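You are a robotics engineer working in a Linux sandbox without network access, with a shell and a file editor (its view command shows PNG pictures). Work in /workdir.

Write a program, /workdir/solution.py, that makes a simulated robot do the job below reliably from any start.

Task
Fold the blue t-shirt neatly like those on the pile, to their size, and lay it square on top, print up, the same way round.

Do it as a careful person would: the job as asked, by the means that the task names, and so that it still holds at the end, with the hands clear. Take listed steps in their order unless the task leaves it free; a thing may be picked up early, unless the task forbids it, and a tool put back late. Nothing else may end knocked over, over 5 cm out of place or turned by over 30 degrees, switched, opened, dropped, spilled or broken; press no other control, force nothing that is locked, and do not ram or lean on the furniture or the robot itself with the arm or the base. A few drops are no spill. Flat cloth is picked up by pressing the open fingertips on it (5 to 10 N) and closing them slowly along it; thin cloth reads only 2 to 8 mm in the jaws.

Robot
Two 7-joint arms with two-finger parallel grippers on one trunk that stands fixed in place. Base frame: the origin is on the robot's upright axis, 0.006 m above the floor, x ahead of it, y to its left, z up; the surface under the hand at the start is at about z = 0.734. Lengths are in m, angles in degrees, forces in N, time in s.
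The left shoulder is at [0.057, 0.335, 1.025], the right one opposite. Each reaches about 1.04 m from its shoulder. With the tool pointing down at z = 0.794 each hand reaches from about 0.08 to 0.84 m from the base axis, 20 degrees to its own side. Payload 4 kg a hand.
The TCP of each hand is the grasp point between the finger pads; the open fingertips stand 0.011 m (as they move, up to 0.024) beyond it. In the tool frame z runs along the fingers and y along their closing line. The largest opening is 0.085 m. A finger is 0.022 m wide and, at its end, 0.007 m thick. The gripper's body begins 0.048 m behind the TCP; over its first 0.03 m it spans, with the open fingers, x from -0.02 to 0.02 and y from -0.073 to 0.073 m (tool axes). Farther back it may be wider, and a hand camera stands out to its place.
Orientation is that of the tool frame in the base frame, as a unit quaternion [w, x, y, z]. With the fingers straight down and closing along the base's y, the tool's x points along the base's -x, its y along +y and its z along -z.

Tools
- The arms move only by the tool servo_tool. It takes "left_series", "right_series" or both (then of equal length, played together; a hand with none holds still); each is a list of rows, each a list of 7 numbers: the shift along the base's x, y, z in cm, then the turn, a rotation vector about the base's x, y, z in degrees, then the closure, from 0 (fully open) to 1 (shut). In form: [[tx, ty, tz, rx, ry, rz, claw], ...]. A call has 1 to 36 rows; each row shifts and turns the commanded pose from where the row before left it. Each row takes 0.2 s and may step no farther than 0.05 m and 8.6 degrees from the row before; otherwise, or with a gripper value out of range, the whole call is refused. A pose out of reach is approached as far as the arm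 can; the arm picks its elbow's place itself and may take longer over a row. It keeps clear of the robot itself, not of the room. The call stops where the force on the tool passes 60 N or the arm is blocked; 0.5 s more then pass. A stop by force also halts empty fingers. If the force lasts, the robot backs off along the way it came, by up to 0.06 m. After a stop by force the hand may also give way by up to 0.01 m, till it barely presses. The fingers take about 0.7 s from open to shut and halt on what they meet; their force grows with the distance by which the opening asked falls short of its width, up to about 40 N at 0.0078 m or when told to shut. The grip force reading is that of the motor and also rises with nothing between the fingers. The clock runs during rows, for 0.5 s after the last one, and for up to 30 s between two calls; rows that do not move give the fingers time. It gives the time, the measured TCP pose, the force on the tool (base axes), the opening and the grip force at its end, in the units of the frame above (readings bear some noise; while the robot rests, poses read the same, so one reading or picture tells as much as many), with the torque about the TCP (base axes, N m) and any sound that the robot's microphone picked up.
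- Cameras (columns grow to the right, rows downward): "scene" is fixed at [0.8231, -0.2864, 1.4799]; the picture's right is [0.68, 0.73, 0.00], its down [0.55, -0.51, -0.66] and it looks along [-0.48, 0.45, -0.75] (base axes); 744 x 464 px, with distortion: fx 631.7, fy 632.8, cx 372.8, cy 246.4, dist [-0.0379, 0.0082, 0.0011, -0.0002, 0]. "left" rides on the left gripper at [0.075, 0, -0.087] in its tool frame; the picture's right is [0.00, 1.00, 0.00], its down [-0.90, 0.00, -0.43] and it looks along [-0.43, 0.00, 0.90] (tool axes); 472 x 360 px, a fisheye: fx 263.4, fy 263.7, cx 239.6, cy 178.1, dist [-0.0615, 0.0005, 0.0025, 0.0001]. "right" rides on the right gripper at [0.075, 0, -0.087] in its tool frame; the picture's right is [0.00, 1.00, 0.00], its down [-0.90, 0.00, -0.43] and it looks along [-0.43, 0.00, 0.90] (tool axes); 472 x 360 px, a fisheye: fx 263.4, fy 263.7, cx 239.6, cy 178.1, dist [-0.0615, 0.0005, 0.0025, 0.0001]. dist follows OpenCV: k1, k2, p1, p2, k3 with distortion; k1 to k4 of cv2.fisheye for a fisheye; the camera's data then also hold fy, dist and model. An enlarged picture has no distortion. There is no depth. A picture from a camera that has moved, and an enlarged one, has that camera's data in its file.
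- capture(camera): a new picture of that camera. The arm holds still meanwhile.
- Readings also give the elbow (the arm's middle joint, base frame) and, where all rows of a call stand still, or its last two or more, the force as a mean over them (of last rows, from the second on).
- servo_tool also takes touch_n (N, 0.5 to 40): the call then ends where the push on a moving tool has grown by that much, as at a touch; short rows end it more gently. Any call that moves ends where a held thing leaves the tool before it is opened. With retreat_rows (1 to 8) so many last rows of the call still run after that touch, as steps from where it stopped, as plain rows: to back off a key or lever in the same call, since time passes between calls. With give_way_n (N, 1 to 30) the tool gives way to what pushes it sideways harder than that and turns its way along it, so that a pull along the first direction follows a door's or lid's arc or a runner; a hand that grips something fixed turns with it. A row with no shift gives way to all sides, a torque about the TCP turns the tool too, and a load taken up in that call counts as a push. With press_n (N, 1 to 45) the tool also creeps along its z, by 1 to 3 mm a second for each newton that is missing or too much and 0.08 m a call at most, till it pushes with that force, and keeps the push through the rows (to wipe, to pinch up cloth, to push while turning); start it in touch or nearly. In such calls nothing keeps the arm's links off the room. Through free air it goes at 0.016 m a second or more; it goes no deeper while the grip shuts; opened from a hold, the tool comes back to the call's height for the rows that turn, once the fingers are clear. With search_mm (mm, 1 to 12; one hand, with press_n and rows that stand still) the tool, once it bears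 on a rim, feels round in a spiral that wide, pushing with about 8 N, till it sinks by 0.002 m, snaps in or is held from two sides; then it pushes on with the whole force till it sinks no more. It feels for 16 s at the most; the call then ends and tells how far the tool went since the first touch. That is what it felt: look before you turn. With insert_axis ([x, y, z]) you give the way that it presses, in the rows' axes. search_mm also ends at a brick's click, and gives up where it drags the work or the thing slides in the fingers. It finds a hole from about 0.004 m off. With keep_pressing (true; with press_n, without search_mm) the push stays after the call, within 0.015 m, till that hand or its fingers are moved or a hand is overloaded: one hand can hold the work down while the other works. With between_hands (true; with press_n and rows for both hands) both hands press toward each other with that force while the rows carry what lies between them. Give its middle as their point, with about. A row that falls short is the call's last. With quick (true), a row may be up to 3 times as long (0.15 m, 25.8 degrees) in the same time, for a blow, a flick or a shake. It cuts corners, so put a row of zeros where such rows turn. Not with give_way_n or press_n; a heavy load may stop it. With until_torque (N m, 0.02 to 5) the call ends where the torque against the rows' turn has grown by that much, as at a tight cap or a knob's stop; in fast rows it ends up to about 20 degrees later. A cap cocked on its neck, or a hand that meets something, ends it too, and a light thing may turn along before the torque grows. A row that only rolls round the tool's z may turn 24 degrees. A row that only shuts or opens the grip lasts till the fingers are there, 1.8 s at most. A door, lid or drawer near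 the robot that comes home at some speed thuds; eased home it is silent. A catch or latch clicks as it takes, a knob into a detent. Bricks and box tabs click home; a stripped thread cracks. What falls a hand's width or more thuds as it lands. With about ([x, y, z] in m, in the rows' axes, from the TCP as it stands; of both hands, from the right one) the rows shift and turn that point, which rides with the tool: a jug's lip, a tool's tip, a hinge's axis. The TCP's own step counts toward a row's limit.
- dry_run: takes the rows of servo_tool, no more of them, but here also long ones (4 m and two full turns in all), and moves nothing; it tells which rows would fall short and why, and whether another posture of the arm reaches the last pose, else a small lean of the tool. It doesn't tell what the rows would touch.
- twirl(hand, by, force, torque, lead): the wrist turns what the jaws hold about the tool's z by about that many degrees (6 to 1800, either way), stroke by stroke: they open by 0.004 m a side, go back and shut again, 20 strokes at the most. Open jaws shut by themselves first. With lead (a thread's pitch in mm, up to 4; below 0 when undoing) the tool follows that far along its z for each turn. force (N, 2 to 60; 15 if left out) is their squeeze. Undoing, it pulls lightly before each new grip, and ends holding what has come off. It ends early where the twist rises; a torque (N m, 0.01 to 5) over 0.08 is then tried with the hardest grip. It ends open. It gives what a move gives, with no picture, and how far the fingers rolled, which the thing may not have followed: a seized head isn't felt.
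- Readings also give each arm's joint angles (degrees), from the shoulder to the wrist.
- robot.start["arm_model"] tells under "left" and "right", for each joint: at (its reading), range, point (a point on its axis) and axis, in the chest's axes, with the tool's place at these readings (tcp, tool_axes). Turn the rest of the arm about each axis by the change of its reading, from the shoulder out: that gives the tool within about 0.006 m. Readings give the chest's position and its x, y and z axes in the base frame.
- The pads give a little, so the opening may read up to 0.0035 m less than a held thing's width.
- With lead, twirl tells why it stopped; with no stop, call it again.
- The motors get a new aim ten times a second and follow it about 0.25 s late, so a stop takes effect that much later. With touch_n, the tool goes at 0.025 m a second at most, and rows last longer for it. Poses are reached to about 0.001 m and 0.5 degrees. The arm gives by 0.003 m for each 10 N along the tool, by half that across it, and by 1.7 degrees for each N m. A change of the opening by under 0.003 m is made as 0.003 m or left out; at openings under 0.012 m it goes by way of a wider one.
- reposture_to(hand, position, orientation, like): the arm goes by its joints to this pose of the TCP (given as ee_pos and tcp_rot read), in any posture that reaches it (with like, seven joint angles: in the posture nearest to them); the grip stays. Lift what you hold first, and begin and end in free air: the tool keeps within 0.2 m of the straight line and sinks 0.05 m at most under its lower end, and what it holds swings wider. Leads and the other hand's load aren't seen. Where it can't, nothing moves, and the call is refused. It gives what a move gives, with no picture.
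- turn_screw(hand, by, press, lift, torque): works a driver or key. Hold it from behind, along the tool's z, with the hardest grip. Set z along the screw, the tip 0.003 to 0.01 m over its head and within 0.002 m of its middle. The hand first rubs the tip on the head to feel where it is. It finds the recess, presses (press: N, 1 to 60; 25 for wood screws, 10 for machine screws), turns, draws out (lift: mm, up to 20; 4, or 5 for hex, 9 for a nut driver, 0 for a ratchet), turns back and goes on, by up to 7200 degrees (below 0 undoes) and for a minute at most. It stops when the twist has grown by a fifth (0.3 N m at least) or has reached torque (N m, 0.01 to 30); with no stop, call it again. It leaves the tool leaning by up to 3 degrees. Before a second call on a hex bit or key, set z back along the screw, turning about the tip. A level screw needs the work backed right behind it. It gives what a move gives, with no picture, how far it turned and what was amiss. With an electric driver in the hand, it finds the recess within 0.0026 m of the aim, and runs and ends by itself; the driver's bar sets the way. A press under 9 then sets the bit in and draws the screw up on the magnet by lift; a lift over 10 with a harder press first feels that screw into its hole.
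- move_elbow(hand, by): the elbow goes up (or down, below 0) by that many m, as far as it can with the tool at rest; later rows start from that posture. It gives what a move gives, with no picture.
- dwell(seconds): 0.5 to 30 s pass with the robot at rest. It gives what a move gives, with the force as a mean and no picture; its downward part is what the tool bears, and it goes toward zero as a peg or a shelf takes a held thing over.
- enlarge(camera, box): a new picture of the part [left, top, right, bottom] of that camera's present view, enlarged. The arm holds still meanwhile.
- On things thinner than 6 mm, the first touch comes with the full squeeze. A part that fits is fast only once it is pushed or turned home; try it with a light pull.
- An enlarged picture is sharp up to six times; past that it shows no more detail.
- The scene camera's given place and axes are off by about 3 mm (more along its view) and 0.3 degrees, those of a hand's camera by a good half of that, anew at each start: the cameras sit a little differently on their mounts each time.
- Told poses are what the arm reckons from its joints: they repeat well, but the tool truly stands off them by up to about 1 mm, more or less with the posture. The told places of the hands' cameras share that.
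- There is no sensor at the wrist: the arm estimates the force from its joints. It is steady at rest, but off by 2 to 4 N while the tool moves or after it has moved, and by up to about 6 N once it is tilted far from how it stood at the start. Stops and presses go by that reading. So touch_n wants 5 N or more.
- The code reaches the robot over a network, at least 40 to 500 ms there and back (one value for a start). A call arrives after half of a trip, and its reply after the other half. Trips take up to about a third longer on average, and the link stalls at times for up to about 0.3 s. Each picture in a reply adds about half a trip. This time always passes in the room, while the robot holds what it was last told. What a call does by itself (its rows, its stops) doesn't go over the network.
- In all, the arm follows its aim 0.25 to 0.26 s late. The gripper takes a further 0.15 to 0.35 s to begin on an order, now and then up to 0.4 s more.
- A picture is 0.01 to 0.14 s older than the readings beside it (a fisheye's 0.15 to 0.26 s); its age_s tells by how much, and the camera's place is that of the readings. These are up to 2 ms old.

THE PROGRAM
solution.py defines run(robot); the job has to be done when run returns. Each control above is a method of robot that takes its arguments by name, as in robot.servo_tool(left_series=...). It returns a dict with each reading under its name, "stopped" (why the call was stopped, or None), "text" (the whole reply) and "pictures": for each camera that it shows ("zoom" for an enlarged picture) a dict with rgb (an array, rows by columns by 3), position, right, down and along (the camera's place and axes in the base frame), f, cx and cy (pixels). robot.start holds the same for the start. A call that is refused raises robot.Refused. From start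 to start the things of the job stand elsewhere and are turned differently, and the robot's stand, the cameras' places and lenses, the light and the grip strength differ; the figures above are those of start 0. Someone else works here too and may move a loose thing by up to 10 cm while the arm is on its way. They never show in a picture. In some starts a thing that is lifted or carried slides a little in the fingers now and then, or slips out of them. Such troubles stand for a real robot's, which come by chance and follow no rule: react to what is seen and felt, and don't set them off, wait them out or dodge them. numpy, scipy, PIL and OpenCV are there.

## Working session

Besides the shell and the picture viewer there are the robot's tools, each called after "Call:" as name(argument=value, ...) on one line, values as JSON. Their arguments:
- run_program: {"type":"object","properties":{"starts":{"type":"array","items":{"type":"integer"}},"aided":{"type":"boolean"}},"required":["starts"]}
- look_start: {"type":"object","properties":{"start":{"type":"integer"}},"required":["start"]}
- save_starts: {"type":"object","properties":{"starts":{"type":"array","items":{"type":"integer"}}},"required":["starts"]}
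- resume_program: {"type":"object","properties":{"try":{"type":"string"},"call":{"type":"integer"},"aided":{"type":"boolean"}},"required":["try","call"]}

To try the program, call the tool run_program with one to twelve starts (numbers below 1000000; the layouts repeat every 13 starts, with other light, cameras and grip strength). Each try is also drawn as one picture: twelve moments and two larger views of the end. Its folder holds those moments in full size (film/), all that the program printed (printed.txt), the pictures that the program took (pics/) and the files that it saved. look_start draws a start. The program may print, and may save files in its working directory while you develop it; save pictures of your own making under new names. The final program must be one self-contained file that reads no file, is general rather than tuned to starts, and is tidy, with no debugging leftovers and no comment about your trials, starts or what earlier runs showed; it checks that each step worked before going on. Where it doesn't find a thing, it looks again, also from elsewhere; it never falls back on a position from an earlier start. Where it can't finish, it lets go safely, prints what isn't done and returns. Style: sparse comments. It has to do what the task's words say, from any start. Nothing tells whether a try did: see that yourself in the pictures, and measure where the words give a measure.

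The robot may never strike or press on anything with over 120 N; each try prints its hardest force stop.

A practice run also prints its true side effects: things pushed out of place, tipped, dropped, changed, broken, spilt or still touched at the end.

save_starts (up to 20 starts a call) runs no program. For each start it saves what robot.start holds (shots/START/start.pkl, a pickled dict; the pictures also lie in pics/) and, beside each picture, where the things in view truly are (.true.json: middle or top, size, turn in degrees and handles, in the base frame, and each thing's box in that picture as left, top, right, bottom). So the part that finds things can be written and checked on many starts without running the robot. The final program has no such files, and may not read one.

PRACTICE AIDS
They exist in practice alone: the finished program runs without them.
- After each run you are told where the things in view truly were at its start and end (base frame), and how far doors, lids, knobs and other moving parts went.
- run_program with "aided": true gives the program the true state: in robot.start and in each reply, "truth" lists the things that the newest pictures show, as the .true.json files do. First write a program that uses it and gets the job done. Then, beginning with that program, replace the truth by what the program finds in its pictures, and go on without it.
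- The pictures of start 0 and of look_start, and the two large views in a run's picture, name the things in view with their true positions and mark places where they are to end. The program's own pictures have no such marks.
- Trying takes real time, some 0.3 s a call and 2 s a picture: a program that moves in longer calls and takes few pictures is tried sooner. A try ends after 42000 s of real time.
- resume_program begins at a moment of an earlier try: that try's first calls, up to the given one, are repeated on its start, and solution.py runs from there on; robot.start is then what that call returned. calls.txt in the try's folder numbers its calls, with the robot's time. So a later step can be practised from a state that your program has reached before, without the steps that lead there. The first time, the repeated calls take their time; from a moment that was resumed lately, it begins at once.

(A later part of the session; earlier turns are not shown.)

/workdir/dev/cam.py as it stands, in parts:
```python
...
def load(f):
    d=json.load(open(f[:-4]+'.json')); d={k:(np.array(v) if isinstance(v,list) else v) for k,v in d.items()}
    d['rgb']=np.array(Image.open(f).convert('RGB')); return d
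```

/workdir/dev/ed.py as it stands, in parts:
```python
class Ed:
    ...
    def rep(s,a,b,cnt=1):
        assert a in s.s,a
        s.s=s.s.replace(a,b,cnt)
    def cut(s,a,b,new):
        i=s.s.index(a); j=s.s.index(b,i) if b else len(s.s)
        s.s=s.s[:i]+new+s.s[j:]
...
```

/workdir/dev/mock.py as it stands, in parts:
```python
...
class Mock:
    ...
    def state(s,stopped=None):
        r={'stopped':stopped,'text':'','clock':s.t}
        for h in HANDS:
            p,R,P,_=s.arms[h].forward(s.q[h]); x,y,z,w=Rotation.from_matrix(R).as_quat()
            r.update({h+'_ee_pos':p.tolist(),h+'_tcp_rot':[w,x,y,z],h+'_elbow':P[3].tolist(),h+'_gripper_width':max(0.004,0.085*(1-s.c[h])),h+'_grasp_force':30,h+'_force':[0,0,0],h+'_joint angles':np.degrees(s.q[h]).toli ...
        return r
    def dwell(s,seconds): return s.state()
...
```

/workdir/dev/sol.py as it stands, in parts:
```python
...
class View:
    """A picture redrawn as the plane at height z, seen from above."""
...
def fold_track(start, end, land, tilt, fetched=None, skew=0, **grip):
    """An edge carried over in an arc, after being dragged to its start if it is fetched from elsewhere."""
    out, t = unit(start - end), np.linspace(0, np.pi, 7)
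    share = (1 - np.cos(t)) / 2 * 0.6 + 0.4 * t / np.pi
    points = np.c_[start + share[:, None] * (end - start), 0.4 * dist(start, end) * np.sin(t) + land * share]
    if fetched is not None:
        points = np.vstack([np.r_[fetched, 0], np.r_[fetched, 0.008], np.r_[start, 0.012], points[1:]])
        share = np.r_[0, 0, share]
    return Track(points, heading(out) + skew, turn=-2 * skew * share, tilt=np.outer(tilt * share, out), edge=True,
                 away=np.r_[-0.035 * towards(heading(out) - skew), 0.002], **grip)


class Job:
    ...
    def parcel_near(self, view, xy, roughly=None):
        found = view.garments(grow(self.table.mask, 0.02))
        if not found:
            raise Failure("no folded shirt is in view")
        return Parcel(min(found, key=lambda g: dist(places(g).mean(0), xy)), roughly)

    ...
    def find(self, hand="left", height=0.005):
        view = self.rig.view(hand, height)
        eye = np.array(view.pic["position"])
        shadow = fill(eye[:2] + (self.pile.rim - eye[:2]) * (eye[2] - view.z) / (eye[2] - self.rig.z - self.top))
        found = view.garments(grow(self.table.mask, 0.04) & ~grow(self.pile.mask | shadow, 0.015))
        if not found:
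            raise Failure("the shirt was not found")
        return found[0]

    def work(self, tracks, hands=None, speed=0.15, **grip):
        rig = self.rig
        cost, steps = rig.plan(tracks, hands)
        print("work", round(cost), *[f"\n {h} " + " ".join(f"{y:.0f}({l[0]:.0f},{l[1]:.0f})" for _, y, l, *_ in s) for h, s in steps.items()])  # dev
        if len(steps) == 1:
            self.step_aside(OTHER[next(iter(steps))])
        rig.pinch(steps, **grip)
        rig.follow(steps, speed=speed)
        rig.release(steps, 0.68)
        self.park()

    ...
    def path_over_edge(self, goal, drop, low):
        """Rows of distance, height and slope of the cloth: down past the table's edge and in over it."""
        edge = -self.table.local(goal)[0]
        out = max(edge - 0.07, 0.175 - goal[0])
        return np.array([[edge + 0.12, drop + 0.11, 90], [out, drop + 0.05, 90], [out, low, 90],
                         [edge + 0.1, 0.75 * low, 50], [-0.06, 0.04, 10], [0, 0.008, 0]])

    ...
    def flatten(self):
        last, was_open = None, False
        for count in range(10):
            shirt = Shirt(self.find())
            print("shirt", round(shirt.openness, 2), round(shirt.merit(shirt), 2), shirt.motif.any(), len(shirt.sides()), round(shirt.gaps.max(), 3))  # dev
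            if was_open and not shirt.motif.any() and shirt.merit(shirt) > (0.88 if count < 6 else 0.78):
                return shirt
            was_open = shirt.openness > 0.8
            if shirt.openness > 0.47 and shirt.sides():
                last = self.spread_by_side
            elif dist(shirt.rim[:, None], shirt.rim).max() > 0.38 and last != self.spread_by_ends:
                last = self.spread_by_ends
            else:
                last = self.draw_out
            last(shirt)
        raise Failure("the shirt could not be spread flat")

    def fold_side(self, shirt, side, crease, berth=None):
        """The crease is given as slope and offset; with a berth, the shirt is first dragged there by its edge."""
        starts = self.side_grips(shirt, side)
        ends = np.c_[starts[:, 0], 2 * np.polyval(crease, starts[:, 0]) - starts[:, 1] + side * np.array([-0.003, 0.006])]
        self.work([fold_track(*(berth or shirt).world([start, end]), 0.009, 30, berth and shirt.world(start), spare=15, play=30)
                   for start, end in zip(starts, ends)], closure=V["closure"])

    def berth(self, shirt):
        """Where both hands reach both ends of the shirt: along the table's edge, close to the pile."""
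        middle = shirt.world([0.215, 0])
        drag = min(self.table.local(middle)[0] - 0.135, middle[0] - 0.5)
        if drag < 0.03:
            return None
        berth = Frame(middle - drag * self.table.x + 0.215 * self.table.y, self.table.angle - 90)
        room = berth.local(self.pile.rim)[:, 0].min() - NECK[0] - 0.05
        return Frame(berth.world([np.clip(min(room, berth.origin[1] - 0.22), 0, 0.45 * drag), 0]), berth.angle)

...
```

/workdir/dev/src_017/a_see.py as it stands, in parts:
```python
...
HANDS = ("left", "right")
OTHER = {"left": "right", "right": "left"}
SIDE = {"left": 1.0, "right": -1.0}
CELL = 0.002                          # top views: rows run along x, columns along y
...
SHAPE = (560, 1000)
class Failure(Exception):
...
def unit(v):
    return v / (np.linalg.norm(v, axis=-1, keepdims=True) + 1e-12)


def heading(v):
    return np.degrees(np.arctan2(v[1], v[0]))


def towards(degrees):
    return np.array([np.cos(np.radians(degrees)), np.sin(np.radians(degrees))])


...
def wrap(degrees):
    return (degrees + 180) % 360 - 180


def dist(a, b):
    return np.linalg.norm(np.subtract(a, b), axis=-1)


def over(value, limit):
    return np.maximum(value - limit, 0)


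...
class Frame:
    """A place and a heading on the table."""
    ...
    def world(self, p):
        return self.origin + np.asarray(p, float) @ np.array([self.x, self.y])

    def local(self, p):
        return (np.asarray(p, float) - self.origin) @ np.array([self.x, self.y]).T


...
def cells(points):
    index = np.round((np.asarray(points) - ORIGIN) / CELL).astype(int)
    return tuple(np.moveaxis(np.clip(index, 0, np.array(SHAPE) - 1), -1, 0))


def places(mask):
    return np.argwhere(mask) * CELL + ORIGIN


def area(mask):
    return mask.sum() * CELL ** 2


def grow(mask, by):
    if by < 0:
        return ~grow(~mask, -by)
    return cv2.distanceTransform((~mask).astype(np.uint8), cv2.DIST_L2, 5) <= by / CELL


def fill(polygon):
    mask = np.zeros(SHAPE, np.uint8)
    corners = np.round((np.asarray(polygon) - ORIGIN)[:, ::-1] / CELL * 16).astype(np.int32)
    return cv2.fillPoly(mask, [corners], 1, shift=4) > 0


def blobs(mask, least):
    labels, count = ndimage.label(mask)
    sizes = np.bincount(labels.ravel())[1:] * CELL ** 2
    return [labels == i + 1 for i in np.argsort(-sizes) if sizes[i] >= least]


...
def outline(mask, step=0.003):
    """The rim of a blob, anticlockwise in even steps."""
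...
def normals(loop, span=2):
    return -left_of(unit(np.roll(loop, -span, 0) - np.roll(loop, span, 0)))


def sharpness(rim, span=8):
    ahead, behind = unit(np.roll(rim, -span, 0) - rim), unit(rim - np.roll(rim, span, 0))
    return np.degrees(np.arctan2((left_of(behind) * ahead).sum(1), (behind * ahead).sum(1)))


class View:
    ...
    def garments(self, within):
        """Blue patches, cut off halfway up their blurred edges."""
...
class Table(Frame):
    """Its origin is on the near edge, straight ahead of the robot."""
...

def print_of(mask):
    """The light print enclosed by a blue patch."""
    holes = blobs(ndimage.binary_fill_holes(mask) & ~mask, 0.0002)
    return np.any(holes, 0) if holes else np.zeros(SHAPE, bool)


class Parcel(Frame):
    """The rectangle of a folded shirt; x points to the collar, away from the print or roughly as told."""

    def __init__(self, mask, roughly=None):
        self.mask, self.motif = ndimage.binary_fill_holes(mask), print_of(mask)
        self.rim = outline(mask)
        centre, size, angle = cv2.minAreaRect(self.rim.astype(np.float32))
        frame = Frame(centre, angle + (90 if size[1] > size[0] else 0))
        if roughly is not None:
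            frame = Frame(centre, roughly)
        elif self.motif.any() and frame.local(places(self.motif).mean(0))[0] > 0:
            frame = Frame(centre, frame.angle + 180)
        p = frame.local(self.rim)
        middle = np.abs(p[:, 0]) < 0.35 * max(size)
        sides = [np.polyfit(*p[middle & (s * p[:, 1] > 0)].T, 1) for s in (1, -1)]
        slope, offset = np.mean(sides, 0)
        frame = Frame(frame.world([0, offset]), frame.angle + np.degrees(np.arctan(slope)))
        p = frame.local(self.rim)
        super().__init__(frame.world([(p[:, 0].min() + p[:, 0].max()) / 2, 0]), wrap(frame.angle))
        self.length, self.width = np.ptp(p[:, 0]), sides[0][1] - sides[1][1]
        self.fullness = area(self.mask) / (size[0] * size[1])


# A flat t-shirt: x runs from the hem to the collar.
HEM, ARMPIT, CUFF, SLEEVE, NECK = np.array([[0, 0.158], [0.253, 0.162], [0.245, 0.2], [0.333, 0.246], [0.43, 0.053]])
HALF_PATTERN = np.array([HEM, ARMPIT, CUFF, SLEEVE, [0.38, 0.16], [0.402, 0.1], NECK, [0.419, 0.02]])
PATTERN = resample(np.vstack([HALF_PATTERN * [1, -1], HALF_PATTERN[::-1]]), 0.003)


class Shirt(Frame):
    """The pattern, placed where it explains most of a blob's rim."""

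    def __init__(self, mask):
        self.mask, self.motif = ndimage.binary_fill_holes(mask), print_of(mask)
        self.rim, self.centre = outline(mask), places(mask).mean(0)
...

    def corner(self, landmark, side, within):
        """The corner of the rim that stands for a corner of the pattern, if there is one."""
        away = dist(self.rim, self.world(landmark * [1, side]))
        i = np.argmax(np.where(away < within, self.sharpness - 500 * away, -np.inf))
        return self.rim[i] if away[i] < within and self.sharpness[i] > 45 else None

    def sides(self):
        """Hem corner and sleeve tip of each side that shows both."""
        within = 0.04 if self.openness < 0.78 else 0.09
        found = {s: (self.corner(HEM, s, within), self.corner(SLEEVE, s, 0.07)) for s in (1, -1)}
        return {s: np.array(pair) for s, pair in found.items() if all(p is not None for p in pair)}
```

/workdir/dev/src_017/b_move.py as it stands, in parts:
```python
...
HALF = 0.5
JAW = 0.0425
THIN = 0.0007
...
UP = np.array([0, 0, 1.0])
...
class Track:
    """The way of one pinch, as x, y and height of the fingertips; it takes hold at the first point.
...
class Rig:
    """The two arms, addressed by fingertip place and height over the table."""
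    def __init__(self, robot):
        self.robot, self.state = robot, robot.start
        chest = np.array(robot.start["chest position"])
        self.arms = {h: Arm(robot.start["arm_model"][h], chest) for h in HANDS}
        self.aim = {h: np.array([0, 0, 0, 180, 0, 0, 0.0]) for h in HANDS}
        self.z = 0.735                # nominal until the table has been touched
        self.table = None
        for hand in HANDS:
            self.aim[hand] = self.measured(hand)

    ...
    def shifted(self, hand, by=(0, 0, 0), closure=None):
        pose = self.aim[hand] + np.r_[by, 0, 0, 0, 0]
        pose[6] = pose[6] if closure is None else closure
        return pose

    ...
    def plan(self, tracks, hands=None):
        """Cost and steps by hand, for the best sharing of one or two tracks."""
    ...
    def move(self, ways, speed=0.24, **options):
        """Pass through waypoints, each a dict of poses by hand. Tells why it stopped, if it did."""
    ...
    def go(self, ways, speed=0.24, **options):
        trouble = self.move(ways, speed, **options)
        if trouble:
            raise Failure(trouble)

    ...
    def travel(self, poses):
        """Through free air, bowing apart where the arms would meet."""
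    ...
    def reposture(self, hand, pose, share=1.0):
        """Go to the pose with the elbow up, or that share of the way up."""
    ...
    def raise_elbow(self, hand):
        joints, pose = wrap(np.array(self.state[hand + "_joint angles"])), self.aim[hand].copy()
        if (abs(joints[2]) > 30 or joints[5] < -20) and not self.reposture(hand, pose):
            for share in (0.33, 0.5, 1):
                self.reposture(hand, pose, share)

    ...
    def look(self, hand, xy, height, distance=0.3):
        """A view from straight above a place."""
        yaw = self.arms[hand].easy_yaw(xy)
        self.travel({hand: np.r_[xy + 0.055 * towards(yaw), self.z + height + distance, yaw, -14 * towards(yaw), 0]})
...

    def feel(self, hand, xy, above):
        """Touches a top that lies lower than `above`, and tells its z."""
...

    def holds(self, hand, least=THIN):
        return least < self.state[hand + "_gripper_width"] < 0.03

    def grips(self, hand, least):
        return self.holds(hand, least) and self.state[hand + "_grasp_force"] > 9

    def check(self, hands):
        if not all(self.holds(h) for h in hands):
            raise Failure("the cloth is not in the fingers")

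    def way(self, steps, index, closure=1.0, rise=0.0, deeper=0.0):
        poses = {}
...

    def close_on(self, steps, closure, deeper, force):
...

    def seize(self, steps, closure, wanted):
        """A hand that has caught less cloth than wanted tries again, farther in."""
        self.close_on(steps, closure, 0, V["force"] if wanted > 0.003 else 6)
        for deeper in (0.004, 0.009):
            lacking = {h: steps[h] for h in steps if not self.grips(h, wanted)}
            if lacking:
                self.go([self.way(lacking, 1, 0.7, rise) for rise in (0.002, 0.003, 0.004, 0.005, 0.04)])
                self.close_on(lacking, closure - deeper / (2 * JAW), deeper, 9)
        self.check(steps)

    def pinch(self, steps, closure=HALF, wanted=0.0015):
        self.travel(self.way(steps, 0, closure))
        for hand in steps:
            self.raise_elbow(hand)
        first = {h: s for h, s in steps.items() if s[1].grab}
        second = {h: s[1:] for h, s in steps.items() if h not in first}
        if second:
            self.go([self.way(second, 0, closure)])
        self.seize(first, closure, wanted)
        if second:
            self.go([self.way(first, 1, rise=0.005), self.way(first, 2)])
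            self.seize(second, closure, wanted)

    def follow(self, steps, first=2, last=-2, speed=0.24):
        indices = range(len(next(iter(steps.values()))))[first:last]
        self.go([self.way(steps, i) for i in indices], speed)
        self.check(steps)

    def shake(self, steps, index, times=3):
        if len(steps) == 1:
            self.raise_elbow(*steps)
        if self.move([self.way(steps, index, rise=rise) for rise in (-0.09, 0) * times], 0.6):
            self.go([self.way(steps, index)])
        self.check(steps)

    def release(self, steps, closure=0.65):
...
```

```bash
cd /workdir && cat > /tmp/ed1.py <<'EOF'
from ed import Ed
with Ed('a_see.py') as e:
    e.cut('def print_of(mask):','class Parcel','''def print_of(mask):
    """The light print on a blue patch."""
    closed = ndimage.binary_fill_holes(grow(grow(mask, 0.01), -0.01))
    inner = grow(closed, -0.025)
    return np.any([np.zeros(SHAPE, bool)] + [b for b in blobs(closed & ~mask, 0.0002) if (b & inner).any()], 0)


''')
    e.rep('''        self.mask, self.motif = ndimage.binary_fill_holes(mask), print_of(mask)
        self.rim = outline(mask)
''','''        self.motif = print_of(mask)
        self.mask = ndimage.binary_fill_holes(mask | self.motif)
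        self.rim = outline(self.mask)
''')
    e.rep('''        middle = np.abs(p[:, 0]) < 0.35 * max(size)
        sides = [np.polyfit(*p[middle & (s * p[:, 1] > 0)].T, 1) for s in (1, -1)]
''','''        middle = np.abs(p[:, 0]) < 0.35 * max(size)
        sides = [np.polyfit(*p[middle & (s * normals(p)[:, 1] > 0)].T, 1) for s in (1, -1)]
''')
    e.rep('''        self.fullness = area(self.mask) / (size[0] * size[1])
''','''        self.fullness = area(self.mask) / (size[0] * size[1])

    def compare(self, other):
        """How well the other's print matches this one, and by what angle and shift it is off."""
        def patch(motif, angle, half):
            grid = CELL * (np.moveaxis(np.indices((2 * half + 1,) * 2), 0, -1) - half)
            return motif[cells(Frame(places(self.motif).mean(0), self.angle + angle).world(grid))].astype(np.float32)

        angles = np.arange(-20, 21)
        fits = np.array([cv2.matchTemplate(patch(other.motif, a, 65), patch(self.motif, 0, 40), cv2.TM_CCORR_NORMED)
                         for a in angles])
        best, *shift = np.unravel_index(fits.argmax(), fits.shape)
        return fits.max(), angles[best], CELL * (np.array(shift) - 25)
''')
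    e.cut('    def corner(self, landmark, side, within):',None,'''    def corner(self, landmark, side, within):
        """Where the rim stands for a corner of the pattern, and whether it shows a corner there."""
        away = dist(self.rim, self.world(landmark * [1, side]))
        i = np.argmax(np.where(away < within, self.sharpness - 500 * away, -np.inf))
        clear = away[i] < within and self.sharpness[i] > 45
        return self.rim[i if clear else away.argmin()], clear

    def corners(self, side):
        """Hem corner and sleeve tip of a side."""
        return self.corner(HEM, side, 0.04 if self.openness < 0.78 else 0.09), self.corner(SLEEVE, side, 0.07)

    def clear_sides(self):
        """The sides that show both corners, the nearer first."""
        sides = [s for s in (1, -1) if self.openness > 0.47 and all(clear for _, clear in self.corners(s))]
        return sorted(sides, key=lambda s: s * self.y[0])

    def grips(self, side):
        """Where to pinch a side, in the shirt's frame."""
        return self.local([xy for xy, _ in self.corners(side)]) + [[0.018, -side * 0.026], [-0.006, -side * 0.026]]
''')
with Ed('b_move.py') as e:
    e.cut('    def holds(self','    def check(self','''    def holds(self, hand, least=THIN):
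        return self.aim[hand][6] > 0.95 and least < self.state[hand + "_gripper_width"] < 0.03

    def caught(self, hand, thick):
        if thick:
            return self.holds(hand, 0.0045) and self.state[hand + "_grasp_force"] > 9
        return self.holds(hand, 0.0015)

''')
    e.cut('    def seize(self','        self.travel(self.way(steps, 0','''    def seize(self, steps, closure, thick):
        """A hand that has caught too little cloth tries again, farther in."""
        self.close_on(steps, closure, 0, 8 if thick else 6)
        for deeper in (0.004, 0.009):
            lacking = {h: steps[h] for h in steps if not self.caught(h, thick)}
            if lacking:
                self.go([self.way(lacking, 1, 0.7, rise) for rise in (0.002, 0.003, 0.004, 0.005, 0.04)])
                self.close_on(lacking, over(closure, deeper / (2 * JAW)), deeper, 9)
        self.check(steps)

    def pinch(self, steps, closure=HALF, thick=False):
''')
    e.rep('self.seize(first, closure, wanted)','self.seize(first, closure, thick)')
    e.rep('self.seize(second, closure, wanted)','self.seize(second, closure, thick)')
    e.cut('    def follow(self','    def shake','''    def follow(self, steps, first=2, last=-2, speed=0.24):
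        """A waypoint that is just out of reach is passed over."""
        ways = [self.way(steps, i) for i in range(len(next(iter(steps.values()))))[first:last]]
        while trouble := self.move(ways, speed):
            gaps = [max(dist(way[h][:3], self.aim[h][:3]) for h in way) for way in ways]
            if self.state["stopped"] or min(gaps) > 0.06:
                raise Failure(trouble)
            ways = ways[np.argmin(gaps) + 1:]
        self.check(steps)

''')
EOF
PYTHONPATH=dev python3 /tmp/ed1.py
cat > src/c_job.py <<'EOF'
# ---------------------------------------------------------------- the job

ATTEMPTS = 5
AWKWARD = 1000                        # a plan that costs more is not carried out
V = dict(long=0.005, pull=0.012, land=0.017, wipe=0.065, ahead=0.008, pin=0.062, lift=0.08, sdip=12, sbite=0.035, free=0, far=1.15)  # dev


def require(condition, complaint):
    if not condition:
        raise Failure(complaint)


def fold_track(start, end, land, tilt, fetched=None, skew=0, **grip):
    """An edge carried over in an arc, after being dragged to its start if it is fetched from elsewhere."""
    out, t = unit(start - end), np.linspace(0, np.pi, 7)
    share = (1 - np.cos(t)) / 2 * 0.6 + 0.4 * t / np.pi
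    points = np.c_[start + share[:, None] * (end - start), 0.4 * dist(start, end) * np.sin(t) + land * share]
    if fetched is not None:
        points = np.vstack([np.r_[fetched, 0], np.r_[fetched, 0.008], np.r_[start, 0.012], points[1:]])
        share = np.r_[0, 0, share]
    return Track(points, heading(out) + skew, turn=-2 * skew * share, tilt=np.outer(tilt * share, out), edge=True,
                 away=np.r_[-0.035 * towards(heading(out) - skew), 0.002], **grip)


class Job:
    def __init__(self, robot):
        self.rig = Rig(robot)
        self.rest = {h: np.array([0.38, 0.2 * SIDE[h], 1.27, 180, 25, 0, 0]) for h in HANDS}
        self.table = self.pile = self.bench = None
        self.top = 0.04               # nominal until the pile has been touched
        self.over_pile = False

    def park(self):
        self.rig.travel(self.rest)
        for hand in HANDS:
            self.rig.raise_elbow(hand)

    def step_aside(self, hand):
        y = 0.55 if hand == "left" else -0.35
        self.rig.travel({hand: np.array([0.55, y, 1.25, 180, 25, -10 * SIDE[hand], 0])})

    # ------------------------------------------------------------ finding things

    def survey(self):
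        """Finds the table, the pile and a bench: the free place where the shirt is worked on."""
        rig = self.rig
        for hand in sorted(HANDS, key=lambda h: SIDE[h] * rig.aim[h][1]):
            if not rig.reposture(hand, self.rest[hand]):
                rig.travel({hand: self.rest[hand]})
        rig.robot.dwell(seconds=0.5)
        views = [rig.view(h) for h in HANDS]
        self.table = rig.table = Table(views)
        for view in itertools.chain(views[::-1], map(rig.view, ["scene"])):
            found = view.garments(self.table.mask)
            piles = [p for p in map(Parcel, found) if area(p.motif) > 0.003 and p.fullness > 0.7]
            if piles:
                break
        require(piles, "the pile was not found")
        self.pile = max(piles, key=lambda p: area(p.motif))
        free = places(grow(self.table.mask, -0.07) & ~grow(np.any(found, 0), 0.13))
        rig.z = rig.feel("left", free[np.argmin(dist(free, [0.5, 0.2]))], 0.04)
        self.locate_pile()
        self.top = rig.feel("right", self.pile.origin, 0.08) - rig.z

    def choose_bench(self):
        low = self.table.local(self.pile.rim)[:, 1].max()
        v = min(max(self.table.local([0.6, 0])[1], low + 0.28), self.table.left - 0.32)
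        u = max(0.265, 0.52 - self.table.world([0, v])[0])
        self.bench = Frame(self.table.world([u, v]), self.table.angle)
        self.rest["left"][:2] = 0.49, max(self.bench.origin[1], 0.08)
        self.rest["left"][4] = 37 + heading([0.63, self.bench.origin[0] - 0.78])
        self.rest["right"][:2] = 0.5, min(self.rest["left"][1] - 0.33, -0.12)
        self.park()

    def parcel_at(self, hand, xy, height, roughly=None):
        """A folded shirt seen from above; if it isn't where expected, it is sought from higher up."""
        self.step_aside(OTHER[hand])
        for distance in (0.3, 0.45, 0.3):
            found = self.rig.look(hand, xy, height, distance).garments(grow(self.table.mask, 0.02))
            if found:
                parcel = Parcel(min(found, key=lambda g: dist(places(g).mean(0), xy)), roughly)
                if dist(parcel.origin, xy) < 0.06:
                    return parcel
                xy = parcel.origin
        raise Failure("no folded shirt is in view")

    def locate_pile(self):
        pile = self.parcel_at("right", self.pile.origin, self.top - 0.012)
        print("pile", np.r_[self.top, pile.origin, pile.angle, pile.length, pile.width, pile.fullness])  # dev
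        if pile.motif.any() and pile.fullness > 0.85:
            self.pile = pile
        return self.pile is pile

    def find(self, height=0.005):
        """The shirt's patch, from the first camera that shows all of it."""
        parts = []
        for camera in ("left", "right", "scene"):
            view = self.rig.view(camera, height)
            eye = np.array(view.pic["position"])
            hidden = fill(eye[:2] + (self.pile.rim - eye[:2]) * (eye[2] - view.z) / (eye[2] - self.rig.z - self.top))
            for patch in view.garments(grow(self.table.mask, 0.04) & ~grow(self.pile.mask | hidden, 0.015))[:1]:
                if area(grow(patch, 0.004) & ~view.seen) < 0.0002:
                    return patch
                parts.append(patch)
        require(parts, "the shirt was not found")
        return max(parts, key=area)

    def pinchable(self, points):
        return (grow(self.table.mask, 0.006) & ~grow(self.pile.mask, 0.04))[cells(points)]

    # ------------------------------------------------------------ spreading

    def plan_trail(self, hand, point, out, centre):
        """Up from a point over the shirt's centre, then down along the bench."""
        path = np.array([[0, 0.18, 0.58], [-0.05, 0.23, 0.5], [-0.06, 0.1, 0.36], [-0.05, -0.08, 0.17],
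                         [-0.035, -0.19, 0.04], [-0.03, -0.22, 0.008]])
        points = np.vstack([point, np.r_[(point[:2] + centre) / 2, point[2] + 0.15], np.r_[centre, point[2] + 0.42],
                            np.c_[self.bench.world(path[:, :2]), path[:, 2]]])
        turn = wrap(self.bench.angle - 90 - heading(out)) * np.clip(np.arange(len(points)) / 2 - 0.5, 0, 1)
        self.step_aside(OTHER[hand])
        cost, steps = self.rig.plan([Track(points, heading(out) + 90, turn=turn)], [hand])
        print("trail", hand, round(cost))  # dev
        return steps

    def trail(self, steps, first=2):
        self.rig.follow(steps, first, 5, 0.35)
        self.over_pile = False
        self.rig.shake(steps, 4)
        self.rig.follow(steps, 5, speed=0.35)
        self.rig.release(steps)
        self.park()

    def draw_out(self, shirt):
        """Hang the shirt from a sleeve or else its sharpest tip, and trail it along the bench."""
        rim = shirt.rim
        merit = sharpness(rim, 4) + shirt.sharpness + 600 * dist(rim, shirt.centre) + 2000 * self.pinchable(rim)
        for side in shirt.clear_sides():
            merit += 500 * (dist(rim, shirt.corners(side)[1][0]) < 0.01)
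        out = normals(rim, 8)[merit.argmax()]
        xy = rim[merit.argmax()] - 0.016 * out
        hand = "left" if dist(xy, self.rig.arms["left"].shoulder[:2]) < 0.9 or xy[1] > 0 else "right"
        steps = self.plan_trail(hand, np.r_[xy, 0], out, shirt.centre)
        self.rig.pinch(steps)
        self.trail(steps)

    def path_over_edge(self, goal, drop, low):
        """Rows of distance, height and slope of the cloth: down past the table's edge and in over it."""
        edge = -self.table.local(goal)[0]
        out = max(edge - 0.07, 0.2 - goal[0])
        return np.array([[edge + 0.12, drop + 0.11, 90], [out, drop + 0.05, 90], [out, low, 90],
                         [edge + 0.1, 0.75 * low, 50], [-0.06, 0.04, 10], [0, 0.008, 0]])

    def spread(self, grips, facing, ends, path, spare, edge):
        """Hang the shirt from two points and lay these on `ends`. Tells whether the arms could do that."""
        rig, frame = self.rig, Frame(np.mean(ends, 0), self.bench.angle)
        middle, line, aim = np.mean(grips, 0), grips[0] - grips[1], frame.local(ends)
        swing = wrap(heading(frame.y * aim[0, 1]) - heading(line))
        turn = (swing + wrap(2 * (frame.angle - facing - swing)) / 2) * np.r_[0, 0, 0.3, 0.65, np.ones(len(path))]
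        tracks = []
        for side, grip, (ahead, aside) in zip((1, -1), grips, aim):
            points = [np.r_[grip, 0]]
            for share, height in ((0, 0.1), (0.3, 0.45 * path[0, 1]), (0.65, 0.72 * path[0, 1])):
                centre = middle + share * (frame.world([path[0, 0], 0]) - middle)
                half = (1 - share) * dist(line, 0) / 2 + share * abs(aside)
                points.append(np.r_[centre + side * half * towards(heading(line) + share * swing),
                                    height + share * ahead])
            for x, height, slope in path:
                x, height = np.array([x, height]) + ahead * towards(slope)
                points.append(np.r_[frame.world([x, aside]), height])
            tilt = np.r_[np.zeros(len(points) - 3), 15, 25, 30][:, None] * -frame.x
            tracks.append(Track(points, facing, spare, turn, tilt, edge=edge, away=np.r_[0.03 * frame.x, 0.003]))
        cost, steps = rig.plan(tracks)
        print("spread", round(cost), list(steps), self.pinchable(grips))  # dev
        if cost > AWKWARD or not self.pinchable(grips).all():
            return False
        rig.pinch(steps)
        rig.follow(steps, 2, 6, 0.3)
        rig.shake(steps, 5)
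        rig.follow(steps, 6)
        rig.release(steps)
        self.park()
        return True

    def spread_by_ends(self, shirt):
        rim, bonus = shirt.rim, 0.0003 * shirt.sharpness
        spans = dist(rim[:, None], rim)
        ends = sorted(np.unravel_index((spans + bonus + bonus[:, None]).argmax(), spans.shape), key=lambda i: -rim[i, 1])
        grips = rim[ends] - 0.016 * normals(rim, 8)[ends]
        goals = self.bench.world([0.09, 0.03] + np.outer([0.5, -0.5], [0, dist(*grips) + 0.015]))
        return spans.max() > 0.38 and self.spread(grips, heading(grips[0] - grips[1]) - 90, goals,
                                                  self.path_over_edge(goals.mean(0), 0.28, 0.12), 40, False)

    def spread_by_side(self, shirt, side):
        """Hang the shirt from one side and lay that side far, with the collar to the right."""
        goals = self.bench.world([[0.14, 0.2], [0.215, -0.118]])
        return shirt.x[1] < 0.25 and self.spread(shirt.world(shirt.grips(side)), heading(side * shirt.y), goals,
                                                 self.path_over_edge(goals.mean(0), 0.42, 0.22), 15, True)

    def flatten(self):
        """Spreads the shirt until it lies flat on its print."""
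        was_open = by_ends = False
        for count in range(12):
            shirt = Shirt(self.find())
            print("shirt", round(shirt.openness, 2), round(shirt.merit(shirt), 2), shirt.motif.any(), shirt.clear_sides(), round(shirt.angle))  # dev
            if was_open and not shirt.motif.any() and shirt.merit(shirt) > (0.88 if count < 8 else 0.8):
                return shirt
            sides = shirt.clear_sides()
            by_side = any(self.spread_by_side(shirt, side) for side in sides)
            by_ends = not sides and not by_ends and self.spread_by_ends(shirt)
            was_open = by_side and shirt.openness > 0.8
            if not by_side and not by_ends:
                self.draw_out(shirt)
        raise Failure("the shirt could not be spread flat")

    # ------------------------------------------------------------ folding

    def fold(self, tracks, hands=None, closure=HALF):
        cost, steps = self.rig.plan(tracks, hands)
        print("work", round(cost))  # dev
        require(cost < AWKWARD, "a fold is out of reach")
        self.rig.pinch(steps, closure)
        self.rig.follow(steps, speed=0.15)
        self.rig.release(steps, 0.68)
        self.park()

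    def fold_side(self, shirt, side, crease, lands, berth=None):
        """The crease is given as slope and offset; with a berth, the shirt is first dragged there by its edge."""
        starts = shirt.grips(side)
        beyond = np.array([-0.006, 0.004] if berth else [0.003, -0.006])
        ends = np.c_[starts[:, 0], 2 * np.polyval(crease, starts[:, 0]) - starts[:, 1] - side * beyond]
        self.fold([fold_track(*(berth or shirt).world([start, end]), land, 30, berth and shirt.world(start),
                              spare=15, play=30) for start, end, land in zip(starts, ends, lands)], closure=0.52)

    def berth(self, shirt):
        """Where both hands reach both ends of the shirt: along the table's edge, close to the pile."""
        middle = shirt.world([NECK[0] / 2, 0])
        drag = min(self.table.local(middle)[0] - 0.135, middle[0] - 0.5)
        if drag < 0.03:
            return None
        berth = Frame(middle - drag * self.table.x + NECK[0] / 2 * self.table.y, self.table.angle - 90)
        room = berth.local(self.pile.rim)[:, 0].min() - NECK[0] - 0.05
        return Frame(berth.world([np.clip(min(room, berth.origin[1] - 0.22), 0, 0.45 * drag), 0]), berth.angle)

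    def fold_sides(self, shirt):
        """Folds both sides in, to a strip as wide as the pile."""
        near, width = -int(np.sign(shirt.y[0])), self.pile.width
        before = self.berth(shirt) or shirt  # dev
        print("berth", np.r_[shirt.local(before.origin), before.angle - shirt.angle])  # dev
        self.fold_side(shirt, near, [0, near * width / 2], (0.009, 0.012), self.berth(shirt))
        shirt = Shirt(self.find())
        p = shirt.local(shirt.rim)
        p = p[(abs(p[:, 0] - 0.2) < 0.16) & (near * p[:, 1] > 0)]
        require(len(p) > 50 and near * shirt.y[0] < 0, "the first side is not folded in")
        crease = np.polyfit(*p.T, 1)
        print("crease", np.r_[before.local(shirt.origin), wrap(shirt.angle - before.angle), np.polyval(crease, [0, 0.4]), np.abs(near * p[:, 1] - width / 2).max()])  # dev
        require(np.abs(near * p[:, 1] - width / 2).max() < 0.03, "the first side is not folded straight")
        self.fold_side(shirt, -near, crease - [0, near * width], (0.01, 0.017))
        strip = Parcel(self.find(0.008), shirt.angle)
        print("strip", np.r_[wrap(strip.angle - shirt.angle), strip.length, strip.width, strip.fullness])  # dev
        require(abs(strip.width - width) < 0.02 and abs(strip.length - NECK[0]) < 0.03 and strip.fullness > 0.84,
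                "the sides are not folded to the pile's width")
        return strip

    def fold_in_half(self, strip):
        """Folds the hem up to the shoulders, to the pile's length."""
        p, length = strip.local(strip.rim), self.pile.length + V["long"]
        crease, tracks = strip.length / 2 - length, []
        for rank, side in ((2, 1), (1, -1)):
            hem = np.median(p[(p[:, 0] < 0) & (abs(side * p[:, 1] - 0.05) < 0.025), 0])
            edge = np.median(p[(abs(p[:, 0] - hem - 0.035) < 0.018) & (side * p[:, 1] > 0), 1])
            # Far from its shoulder the right hand must lean, and so takes its corner on the slant.
            reach = dist(strip.world([hem, edge]), self.rig.arms["right"].shoulder[:2])
            far = np.interp(reach, [0.68, 0.76], [0, 1]) * (rank == 1)
            start = np.array([hem + 0.028 - 0.004 * far, edge - side * (0.016 + 0.008 * far)])
            end = start * [-1, 1] + [2 * crease - V["pull"], 0]
            tracks.append(fold_track(*strip.world([start, end]), 0.014, 15, skew=30 * far,
                                     spare=5, play=20, dip=7 - 4 * far, rank=rank))
        self.fold(tracks, HANDS)
        parcel = self.parcel_at("left", strip.world([crease + length / 2, 0]), 0.012, strip.angle)
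        print("parcel", strip.local(parcel.origin) - [crease + length / 2, 0], round(wrap(parcel.angle - strip.angle), 1), np.array([parcel.length, parcel.width, parcel.fullness]))  # dev
        self.check_size(parcel)
        return parcel

    def check_size(self, parcel):
        require(abs(parcel.length - self.pile.length) < 0.022 and abs(parcel.width - self.pile.width) < 0.02
                and parcel.fullness > 0.85, "the shirt is not folded to the pile's size")

    # ------------------------------------------------------------ stacking

    def turn_over(self, parcel, goal, height, limit):
        """Takes both shoulders with the hem on them and lays the shirt print up on the goal, if that is in reach."""
        rig = self.rig
        bite = np.clip(2 * parcel.length - NECK[0] + 0.028, V["pin"], 0.078)
        front, hang = parcel.length / 2 - bite, parcel.length - bite
        up = [np.r_[parcel.world([front - x * hang, 0]), z * hang]
              for x, z in ((0, 0), (0.05, 0.35), (0.3, 0.8), (0.45, 1.5))]
        down = [np.r_[goal.world([front + V["ahead"] - x * hang, 0]), height + V["land"] + z * hang]
                for x, z in ((V["far"], 1.25), (V["far"], 0.82), (0.75, 0.68), (0.35, 0.42), (0.08, 0.17), (0, 0))]
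        middle = np.vstack([up, np.linspace(up[-1], down[0], 4)[1:-1], down])
        turn = wrap(goal.angle - parcel.angle + 180) * np.r_[np.zeros(len(up)), 1 / 3, 2 / 3, np.ones(len(down))]
        tilt = np.outer(np.r_[np.zeros(len(middle) - 4), 6, 12, 17, 20], -goal.x)
        aside = np.c_[(parcel.width / 2 - 0.021) * towards(parcel.angle + 90 + turn).T, 0 * turn]
        cost, steps = rig.plan([Track(middle + side * aside, parcel.angle, 5, turn, tilt, play=12, edge=True, dip=7,
                                      away=np.r_[V["wipe"] * goal.x, 0.002], rank=rank)
                                for side, rank in ((-1, 1), (1, 2))], HANDS)
        print("stack", round(cost), bite)  # dev
        if cost > limit:
            return False
        rig.pinch(steps, 1 - (bite + 0.006) / (2 * JAW), thick=True)
        self.over_pile = goal is self.pile
        rig.follow(steps, 3, 9, 0.18)
        rig.follow(steps, 9, speed=0.15)
        rig.release(steps, 0.68)
        self.park()
        return True

    def beside_pile(self):
        """A place on the table that both hands reach."""
        place = Frame(self.pile.world([0, self.pile.width + 0.09]), self.pile.angle)
        edge = self.table.local(place.world(self.pile.local(self.pile.rim)))[:, 0].min()
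        return Frame(place.origin + over(0.035, edge) * self.table.x, place.angle)

    def pull_onto_pile(self, parcel):
        """One hand takes the folded shirt by the middle of its side."""
        rig, pile = self.rig, self.pile
        grip, level = np.array([0, V["sbite"] - parcel.width / 2]), self.top + V["land"]
        start, end = parcel.world(grip), pile.world(grip)
        points = [np.r_[start, 0], np.r_[start + 0.015 * parcel.y, 0.06], np.r_[start, self.top + V["lift"]],
                  np.r_[end + 0.15 * pile.y, self.top + V["lift"]], np.r_[end + 0.012 * pile.y, level + 0.03], np.r_[end, level]]
        turn = wrap(pile.angle - parcel.angle) * np.array([0, 0, 0, 1, 1, 1])
        cost, steps = rig.plan([Track(points, parcel.angle - 90, 5, turn, play=12, edge=True, dip=V["sdip"],
                                      away=np.r_[-0.04 * pile.y, 0.004])], ["right"])
        print("pull", round(cost), *[f"\n {h} " + " ".join(f"{y:.0f}({l[0]:.0f},{l[1]:.0f})" for _, y, l, *_ in s) for h, s in steps.items()])  # dev
        require(cost < AWKWARD, "the pile is out of reach")
        rig.pinch(steps, 1 - (V["sbite"] + 0.02) / (2 * JAW), thick=True)
        self.over_pile = True
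        rig.follow(steps, speed=0.12)
        rig.release(steps, 0.68)

    def stack(self, parcel):
        require(self.locate_pile(), "the pile is not clear")
        self.park()
        if not self.turn_over(parcel, self.pile, self.top, 280):
            place = self.beside_pile()
            require(self.turn_over(parcel, place, -0.004, AWKWARD), "the pile is out of reach")
            parcel = self.parcel_at("right", place.origin, 0.012, place.angle)
            print("parcel", place.local(parcel.origin), round(wrap(parcel.angle - place.angle), 1), np.array([parcel.length, parcel.width, parcel.fullness]))  # dev
            self.check_size(parcel)
            self.pull_onto_pile(parcel)

    def inspect(self):
        pile = self.pile
        laid = self.parcel_at("right", pile.origin, self.top + 0.012, pile.angle)
        overhang = (np.abs(pile.local(laid.rim)) - [pile.length / 2, pile.width / 2]).max()
        fit, angle, shift = pile.compare(laid)
        print("laid", np.r_[overhang, fit, angle, shift])  # dev
        self.park()
        require(fit > 0.88, "the print does not show smoothly on top")
        require(overhang < 0.021 and abs(angle) < 8 and np.abs(shift).max() < 0.022, "the shirt is not square on the pile")

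    # ------------------------------------------------------------ starting over

    def put_down(self):
        """Leaves what is held, on the bench unless it lies already, and brings the hands to rest."""
        rig = self.rig
        carrier = next((h for h in HANDS if rig.holds(h) and rig.aim[h][2] > rig.z + 0.15), None)
        rig.move([{h: rig.shifted(h, closure=min(rig.aim[h][6], 0.65)) for h in HANDS if h != carrier}])
        rise = over(rig.z + 0.22, min(rig.aim[h][2] for h in HANDS))
        rig.move([{h: rig.shifted(h, rise * UP) for h in HANDS if rig.aim[h][2] < rig.z + 0.4}])
        if carrier:
            xy = rig.aim[carrier][:2]
            self.trail(self.plan_trail(carrier, np.r_[xy, 0], -self.bench.y, self.bench.origin), 3)
        self.park()

    def take_back(self):
        """Lifts the shirt off the pile, where it is felt to lie."""
        self.step_aside("left")
        for xy in self.pile.world([[0.06, 0.03], [0.05, -0.04], [-0.04, 0.03]]):
            height = self.rig.feel("right", xy, self.top + 0.07) - self.rig.z
            print("felt", height - self.top)  # dev
            if height > self.top + 0.002:
                steps = self.plan_trail("right", np.r_[xy, height], self.pile.x, xy - 0.05 * self.pile.x)
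                self.rig.pinch(steps)
                self.trail(steps)
                break
        self.over_pile = False

    def attempt(self):
        if self.bench is None:
            self.survey()
        if self.over_pile:
            self.take_back()
        self.locate_pile()
        self.choose_bench()
        self.stack(self.fold_in_half(self.fold_sides(self.flatten())))
        self.inspect()


def run(robot):
    job = Job(robot)
    for _ in range(ATTEMPTS):
        try:
            return job.attempt()
        except (Failure, robot.Refused) as trouble:
            reason = str(trouble)
            print("FAILED", reason)  # dev
        try:
            job.put_down()
        except (Failure, robot.Refused):
            job.rig.move([{h: job.rig.shifted(h, closure=HALF) for h in HANDS}])
    print(f"Not done: the shirt does not lie neatly folded on the pile ({reason}).")
EOF
./build.sh; cat dev/t7.py | head -30; cat dev/cam.py dev/top.py
```

```text
import sys,glob,json; sys.path[:0]=['/workdir/dev','/workdir']
import numpy as np, solution
from solution import *
from mock import Mock
m=Mock(8); j=Job(m); m.job=j; j.survey()
for skew in (0,12):
  V['skew']=skew; V['cdip']=10
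  for x in (0.52,0.62,0.72):
    out=[]
    for y in (-0.16,-0.08,0,0.08):
        P=Frame([x,y+0.07],-90); P.length=0.225; P.width=0.185
        c,s=j.rig.plan(j.carry_tracks(P,Frame([x-0.03,-0.35],0)),HANDS)
        out.append(f"{c:3.0f} "+" ".join(f"{s[h][1][1]:.0f}/{np.degrees(np.arcsin(tool_axes(*s[h][1][1:3])[0,2])):3.0f}" for h in HANDS))
    print(skew,x,' | '.join(out))
import numpy as np, cv2
def project(pic, P):
    P=np.asarray(P,float)
    d=P-np.asarray(pic['position'])
    x,y,z=d@np.asarray(pic['right']),d@np.asarray(pic['down']),d@np.asarray(pic['along'])
    k=pic.get('dist'); model=pic.get('model')
    if model=='fisheye':
        r=np.hypot(x,y)+1e-12; t=np.arctan2(r,z); t2=t*t
        s=t*(1+t2*(k[0]+t2*(k[1]+t2*(k[2]+t2*k[3]))))/r
        a,b=x*s,y*s
    else:
        z=np.maximum(z,1e-6); a,b=x/z,y/z
        if k is not None:
            r2=np.minimum(a*a+b*b,2); s=1+r2*(k[0]+r2*(k[1]+r2*k[4]))
            a,b=a*s+2*k[2]*a*b+k[3]*(r2+2*a*a),b*s+k[2]*(r2+2*b*b)+2*k[3]*a*b
    return np.stack([pic['f']*a+pic['cx'],pic.get('fy',pic['f'])*b+pic['cy']],-1)
def ortho(pic,z,x0=0.1,x1=1.3,y0=-0.9,y1=0.9,res=0.002):
    xs=np.arange(x1,x0,-res); ys=np.arange(y1,y0,-res)
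    X,Y=np.meshgrid(xs,ys,indexing='ij')
    uv=project(pic,np.stack([X,Y,np.full_like(X,z)],-1)).astype(np.float32)
    return cv2.remap(pic['rgb'],uv[...,0],uv[...,1],cv2.INTER_CUBIC)
def grid(im,x0=0.1,x1=1.3,y0=-0.9,y1=0.9,res=0.002,step=0.1):
    im=im.copy()
    for x in np.arange(np.ceil(x0/step)*step,x1,step):
        r=int(round((x1-x)/res)); im[r:r+1,::3]=(255,0,0); cv2.putText(im,f'{x:.2f}',(0,r),0,0.4,(0,255,0))
    for y in np.arange(np.ceil(y0/step)*step,y1,step):
        c=int(round((y1-y)/res)); im[::3,c:c+1]=(255,0,0); cv2.putText(im,f'{y:.2f}',(c,10),0,0.35,(0,255,0))
    return im
import json,glob
from PIL import Image
def load(f):
    d=json.load(open(f[:-4]+'.json')); d={k:(np.array(v) if isinstance(v,list) else v) for k,v in d.items()}
    d['rgb']=np.array(Image.open(f).convert('RGB')); return d
# top.py cols size  files... : top views around the shirt with true keypoints
import sys,json; sys.path.insert(0,'/workdir/dev')
import numpy as np, cv2
from cam import *; from mont import mont
def top(f,half=0.36,res=0.0015,c=None,gain=True,dz=0.005):
    p=load(f); tr=[t for t in json.loads(p['truth']) or [] if 'neck' in t] if 'truth' in p else []
    if c is None:
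        if 0: pass
        else:
            import sol
            v=sol.View(p,p['z']+dz); box=sol.fill([[0.2,-0.6],[1,-0.6],[1,0.7],[0.2,0.7]]); g=v.garments(box); c=sol.places(g[0]).mean(0) if g else np.array([0.6,0])
    k=dict(x0=c[0]-half,x1=c[0]+half,y0=c[1]-half,y1=c[1]+half,res=res)
    im=ortho(p,p['z']+dz,**k)
    if gain:
        b=(im[...,2].astype(int)-im[...,0]>8); m=np.median(im[...,2][b]) if b.any() else 100
        im=np.clip(255*(im/255.)**(np.log(150/255)/np.log(max(m,10)/255)),0,255).astype(np.uint8)
    for x in np.arange(np.ceil(k['x0']*10)/10,k['x1'],0.1): r=int((k['x1']-x)/res); im[r,:10]=(255,0,0); cv2.putText(im,f'{x:.1f}',(10,r+4),0,0.4,(255,0,0))
    for y in np.arange(np.ceil(k['y0']*10)/10,k['y1'],0.1): q=min(int((k['y1']-y)/res),im.shape[1]-1); im[-10:,q]=(255,0,0); cv2.putText(im,f'{y:.1f}',(q-10,im.shape[0]-12),0,0.4,(255,0,0))
    for t in tr:
        for n,q in zip(['H0','H1','S0','S1','N'],t['own_corners']+[t['neck']]):
            u=(int((k['y1']-q[1])/res),int((k['x1']-q[0])/res)); cv2.circle(im,u,2,(255,0,0),-1); cv2.putText(im,n,(u[0]+3,u[1]),0,0.4,(0,160,0))
    cv2.putText(im,f.split('runs/')[-1].replace('caps/','')[:-4],(40,12),0,0.45,(200,0,0))
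    return im
if __name__=='__main__':
    import os
    half=float(os.environ.get('H',0.36)); h=int(sys.argv[2])
    mont([top(f,half,2*half/h,dz=float(os.environ.get('DZ',0.005))) for f in sys.argv[3:]],'/workdir/v/m.png',int(sys.argv[1]),h)
```

```bash
cd /workdir && cat > dev/t9.py <<'EOF'
import sys,glob,json,re; sys.path.insert(0,'/workdir/dev')
import numpy as np
from sol import *
from cam import load
np.set_printoptions(precision=3,suppress=True,linewidth=200)
for d in sorted(glob.glob('runs/%s_*'%sys.argv[1])):
    ps=[load(f) for f in sorted(glob.glob(d+'/caps/*.png'))]
    vs=[View(p,0.74) for p in ps[:2]]; T=Table(vs)
    P=[Parcel(g) for g in vs[1].garments(T.mask)]
    out=[d[-3:],' '.join('%.4f/%.2f'%(area(p.motif),p.fullness) for p in P)]
    c=max(P,key=lambda p:area(p.motif)).origin
    get=lambda p,dz,c:min(View(p,p['z']+dz).garments(grow(T.mask,0.02)),key=lambda g:dist(places(g).mean(0),c))
    pile=Parcel(get([p for p in ps if 'locate_pile' in p['who']][-1],0.025,c)); out.append('full %.2f'%pile.fullness)
    s=''
    for p in ps:
        if 'find' not in p['who']: continue
        v=View(p,p['z']+0.005); g=v.garments(grow(T.mask,0.04)&~grow(pile.mask,0.04))[0]
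        old=bool(blobs(ndimage.binary_fill_holes(g)&~g,0.0002)); new=print_of(g).any()
        s+=('C' if area(grow(g,0.004)&~v.seen)>=0.0002 else '')+('.' if old==new else '!'+str(int(new)))
        if 'fold_in_half' in p['who']: S=Parcel(g,-90); s+=' strip %s'%np.r_[S.length,S.width,S.fullness]
    out.append(s)
    L=[p for p in ps if p['who'].startswith('look')]
    if len(L)==2:
        laid=Parcel(get(L[1],0.049,c),pile.angle); f,a,sh=pile.compare(laid)
        out.append(np.r_[(np.abs(pile.local(laid.rim))-[pile.length/2,pile.width/2]).max(),f,a,sh])
    print(*out,flush=True)
EOF
export OMP_NUM_THREADS=1; (python3 dev/t9.py 016 > /tmp/a.txt 2>&1 & python3 dev/t9.py 017 > /tmp/b.txt 2>&1; wait); cat /tmp/a.txt /tmp/b.txt
```

```text
286 0.0000/0.72 0.0071/0.92 full 0.92 ........ strip [0.445 0.185 0.943] [  0.011   0.    -20.     -0.05   -0.05 ]
287 0.0072/0.92 0.0000/0.72 full 0.92 ........ strip [0.44  0.191 0.935] [ 0.018  0.961 -5.    -0.004  0.006]
289 0.0069/0.93 0.0000/0.72 full 0.92 ........ strip [0.445 0.197 0.933] [  0.017   0.    -20.     -0.05   -0.05 ]
290 0.0000/0.71 0.0065/0.93 full 0.92 ........ strip [0.441 0.186 0.943] [  0.039   0.    -20.     -0.05   -0.05 ]
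291 0.0069/0.92 0.0000/0.72 full 0.92 ........ strip [0.443 0.19  0.933] [  0.017   0.    -20.     -0.05   -0.05 ]
292 0.0067/0.92 0.0000/0.72 full 0.91 ........ strip [0.443 0.19  0.936] [ 0.026  0.959 -3.     0.002  0.012]
293 0.0000/0.72 0.0071/0.92 full 0.91 ........ strip [0.443 0.193 0.939] [  0.019   0.    -20.     -0.05   -0.05 ]
294 0.0081/0.92 0.0007/0.67 full 0.92 ........ strip [0.44  0.185 0.946] [ 0.021  0.279  4.    -0.044  0.018]
295 0.0000/0.74 0.0071/0.92 full 0.92 ........ strip [0.446 0.189 0.943] [  0.013   0.    -20.     -0.05   -0.05 ]
296 0.0071/0.92 0.0000/0.72 full 0.92 ........ strip [0.445 0.192 0.937] [ 0.031  0.869 -8.     0.014 -0.03 ]
297 0.0070/0.92 0.0000/0.71 full 0.91 ........ strip [0.439 0.189 0.933] [ 0.027  0.956  6.     0.034 -0.006]
298 0.0000/0.71 0.0074/0.92 full 0.92 ........ strip [0.445 0.185 0.941] [ 0.014  0.953 -4.     0.006  0.   ]
299 0.0000/0.72 0.0073/0.92 full 0.92 ........ strip [0.441 0.176 0.943] [ 0.114  0.945 -6.    -0.01   0.016]
302 0.0071/0.92 0.0000/0.72 full 0.92 ........ strip [0.438 0.188 0.915] [  0.018   0.    -20.     -0.05   -0.05 ]
303 0.0000/0.72 0.0071/0.93 full 0.92 ........ strip [0.442 0.176 0.953] [ 0.025  0.932 -6.    -0.018  0.012]
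306 0.0076/0.93 0.0000/0.71 full 0.91 ........ strip [0.446 0.192 0.945] [  0.018   0.    -20.     -0.05   -0.05 ]
307 0.0070/0.93 0.0000/0.73 full 0.92 ...
308 0.0000/0.72 0.0069/0.91 full 0.92 ........ strip [0.446 0.182 0.932] [  0.02   0.   -20.    -0.05  -0.05]
309 0.0071/0.92 0.0000/0.73 full 0.91 ........ strip [0.44  0.185 0.905]
310 0.0071/0.93 0.0000/0.71 full 0.92 ........ strip [0.442 0.188 0.93 ] [  0.015   0.    -20.     -0.05   -0.05 ]
311 0.0000/0.72 0.0074/0.92 full 0.92 ........ strip [0.441 0.186 0.9  ] [ 0.029  0.966 -8.    -0.004  0.016]
317 0.0071/0.91 0.0000/0.72 full 0.90 ........ strip [0.447 0.186 0.926] [ 0.015  0.953 -4.    -0.014  0.004]
322 0.0070/0.92 0.0000/0.71 full 0.92 .......
335 0.0067/0.92 0.0000/0.72 full 0.92 ........ strip [0.443 0.181 0.917]
```

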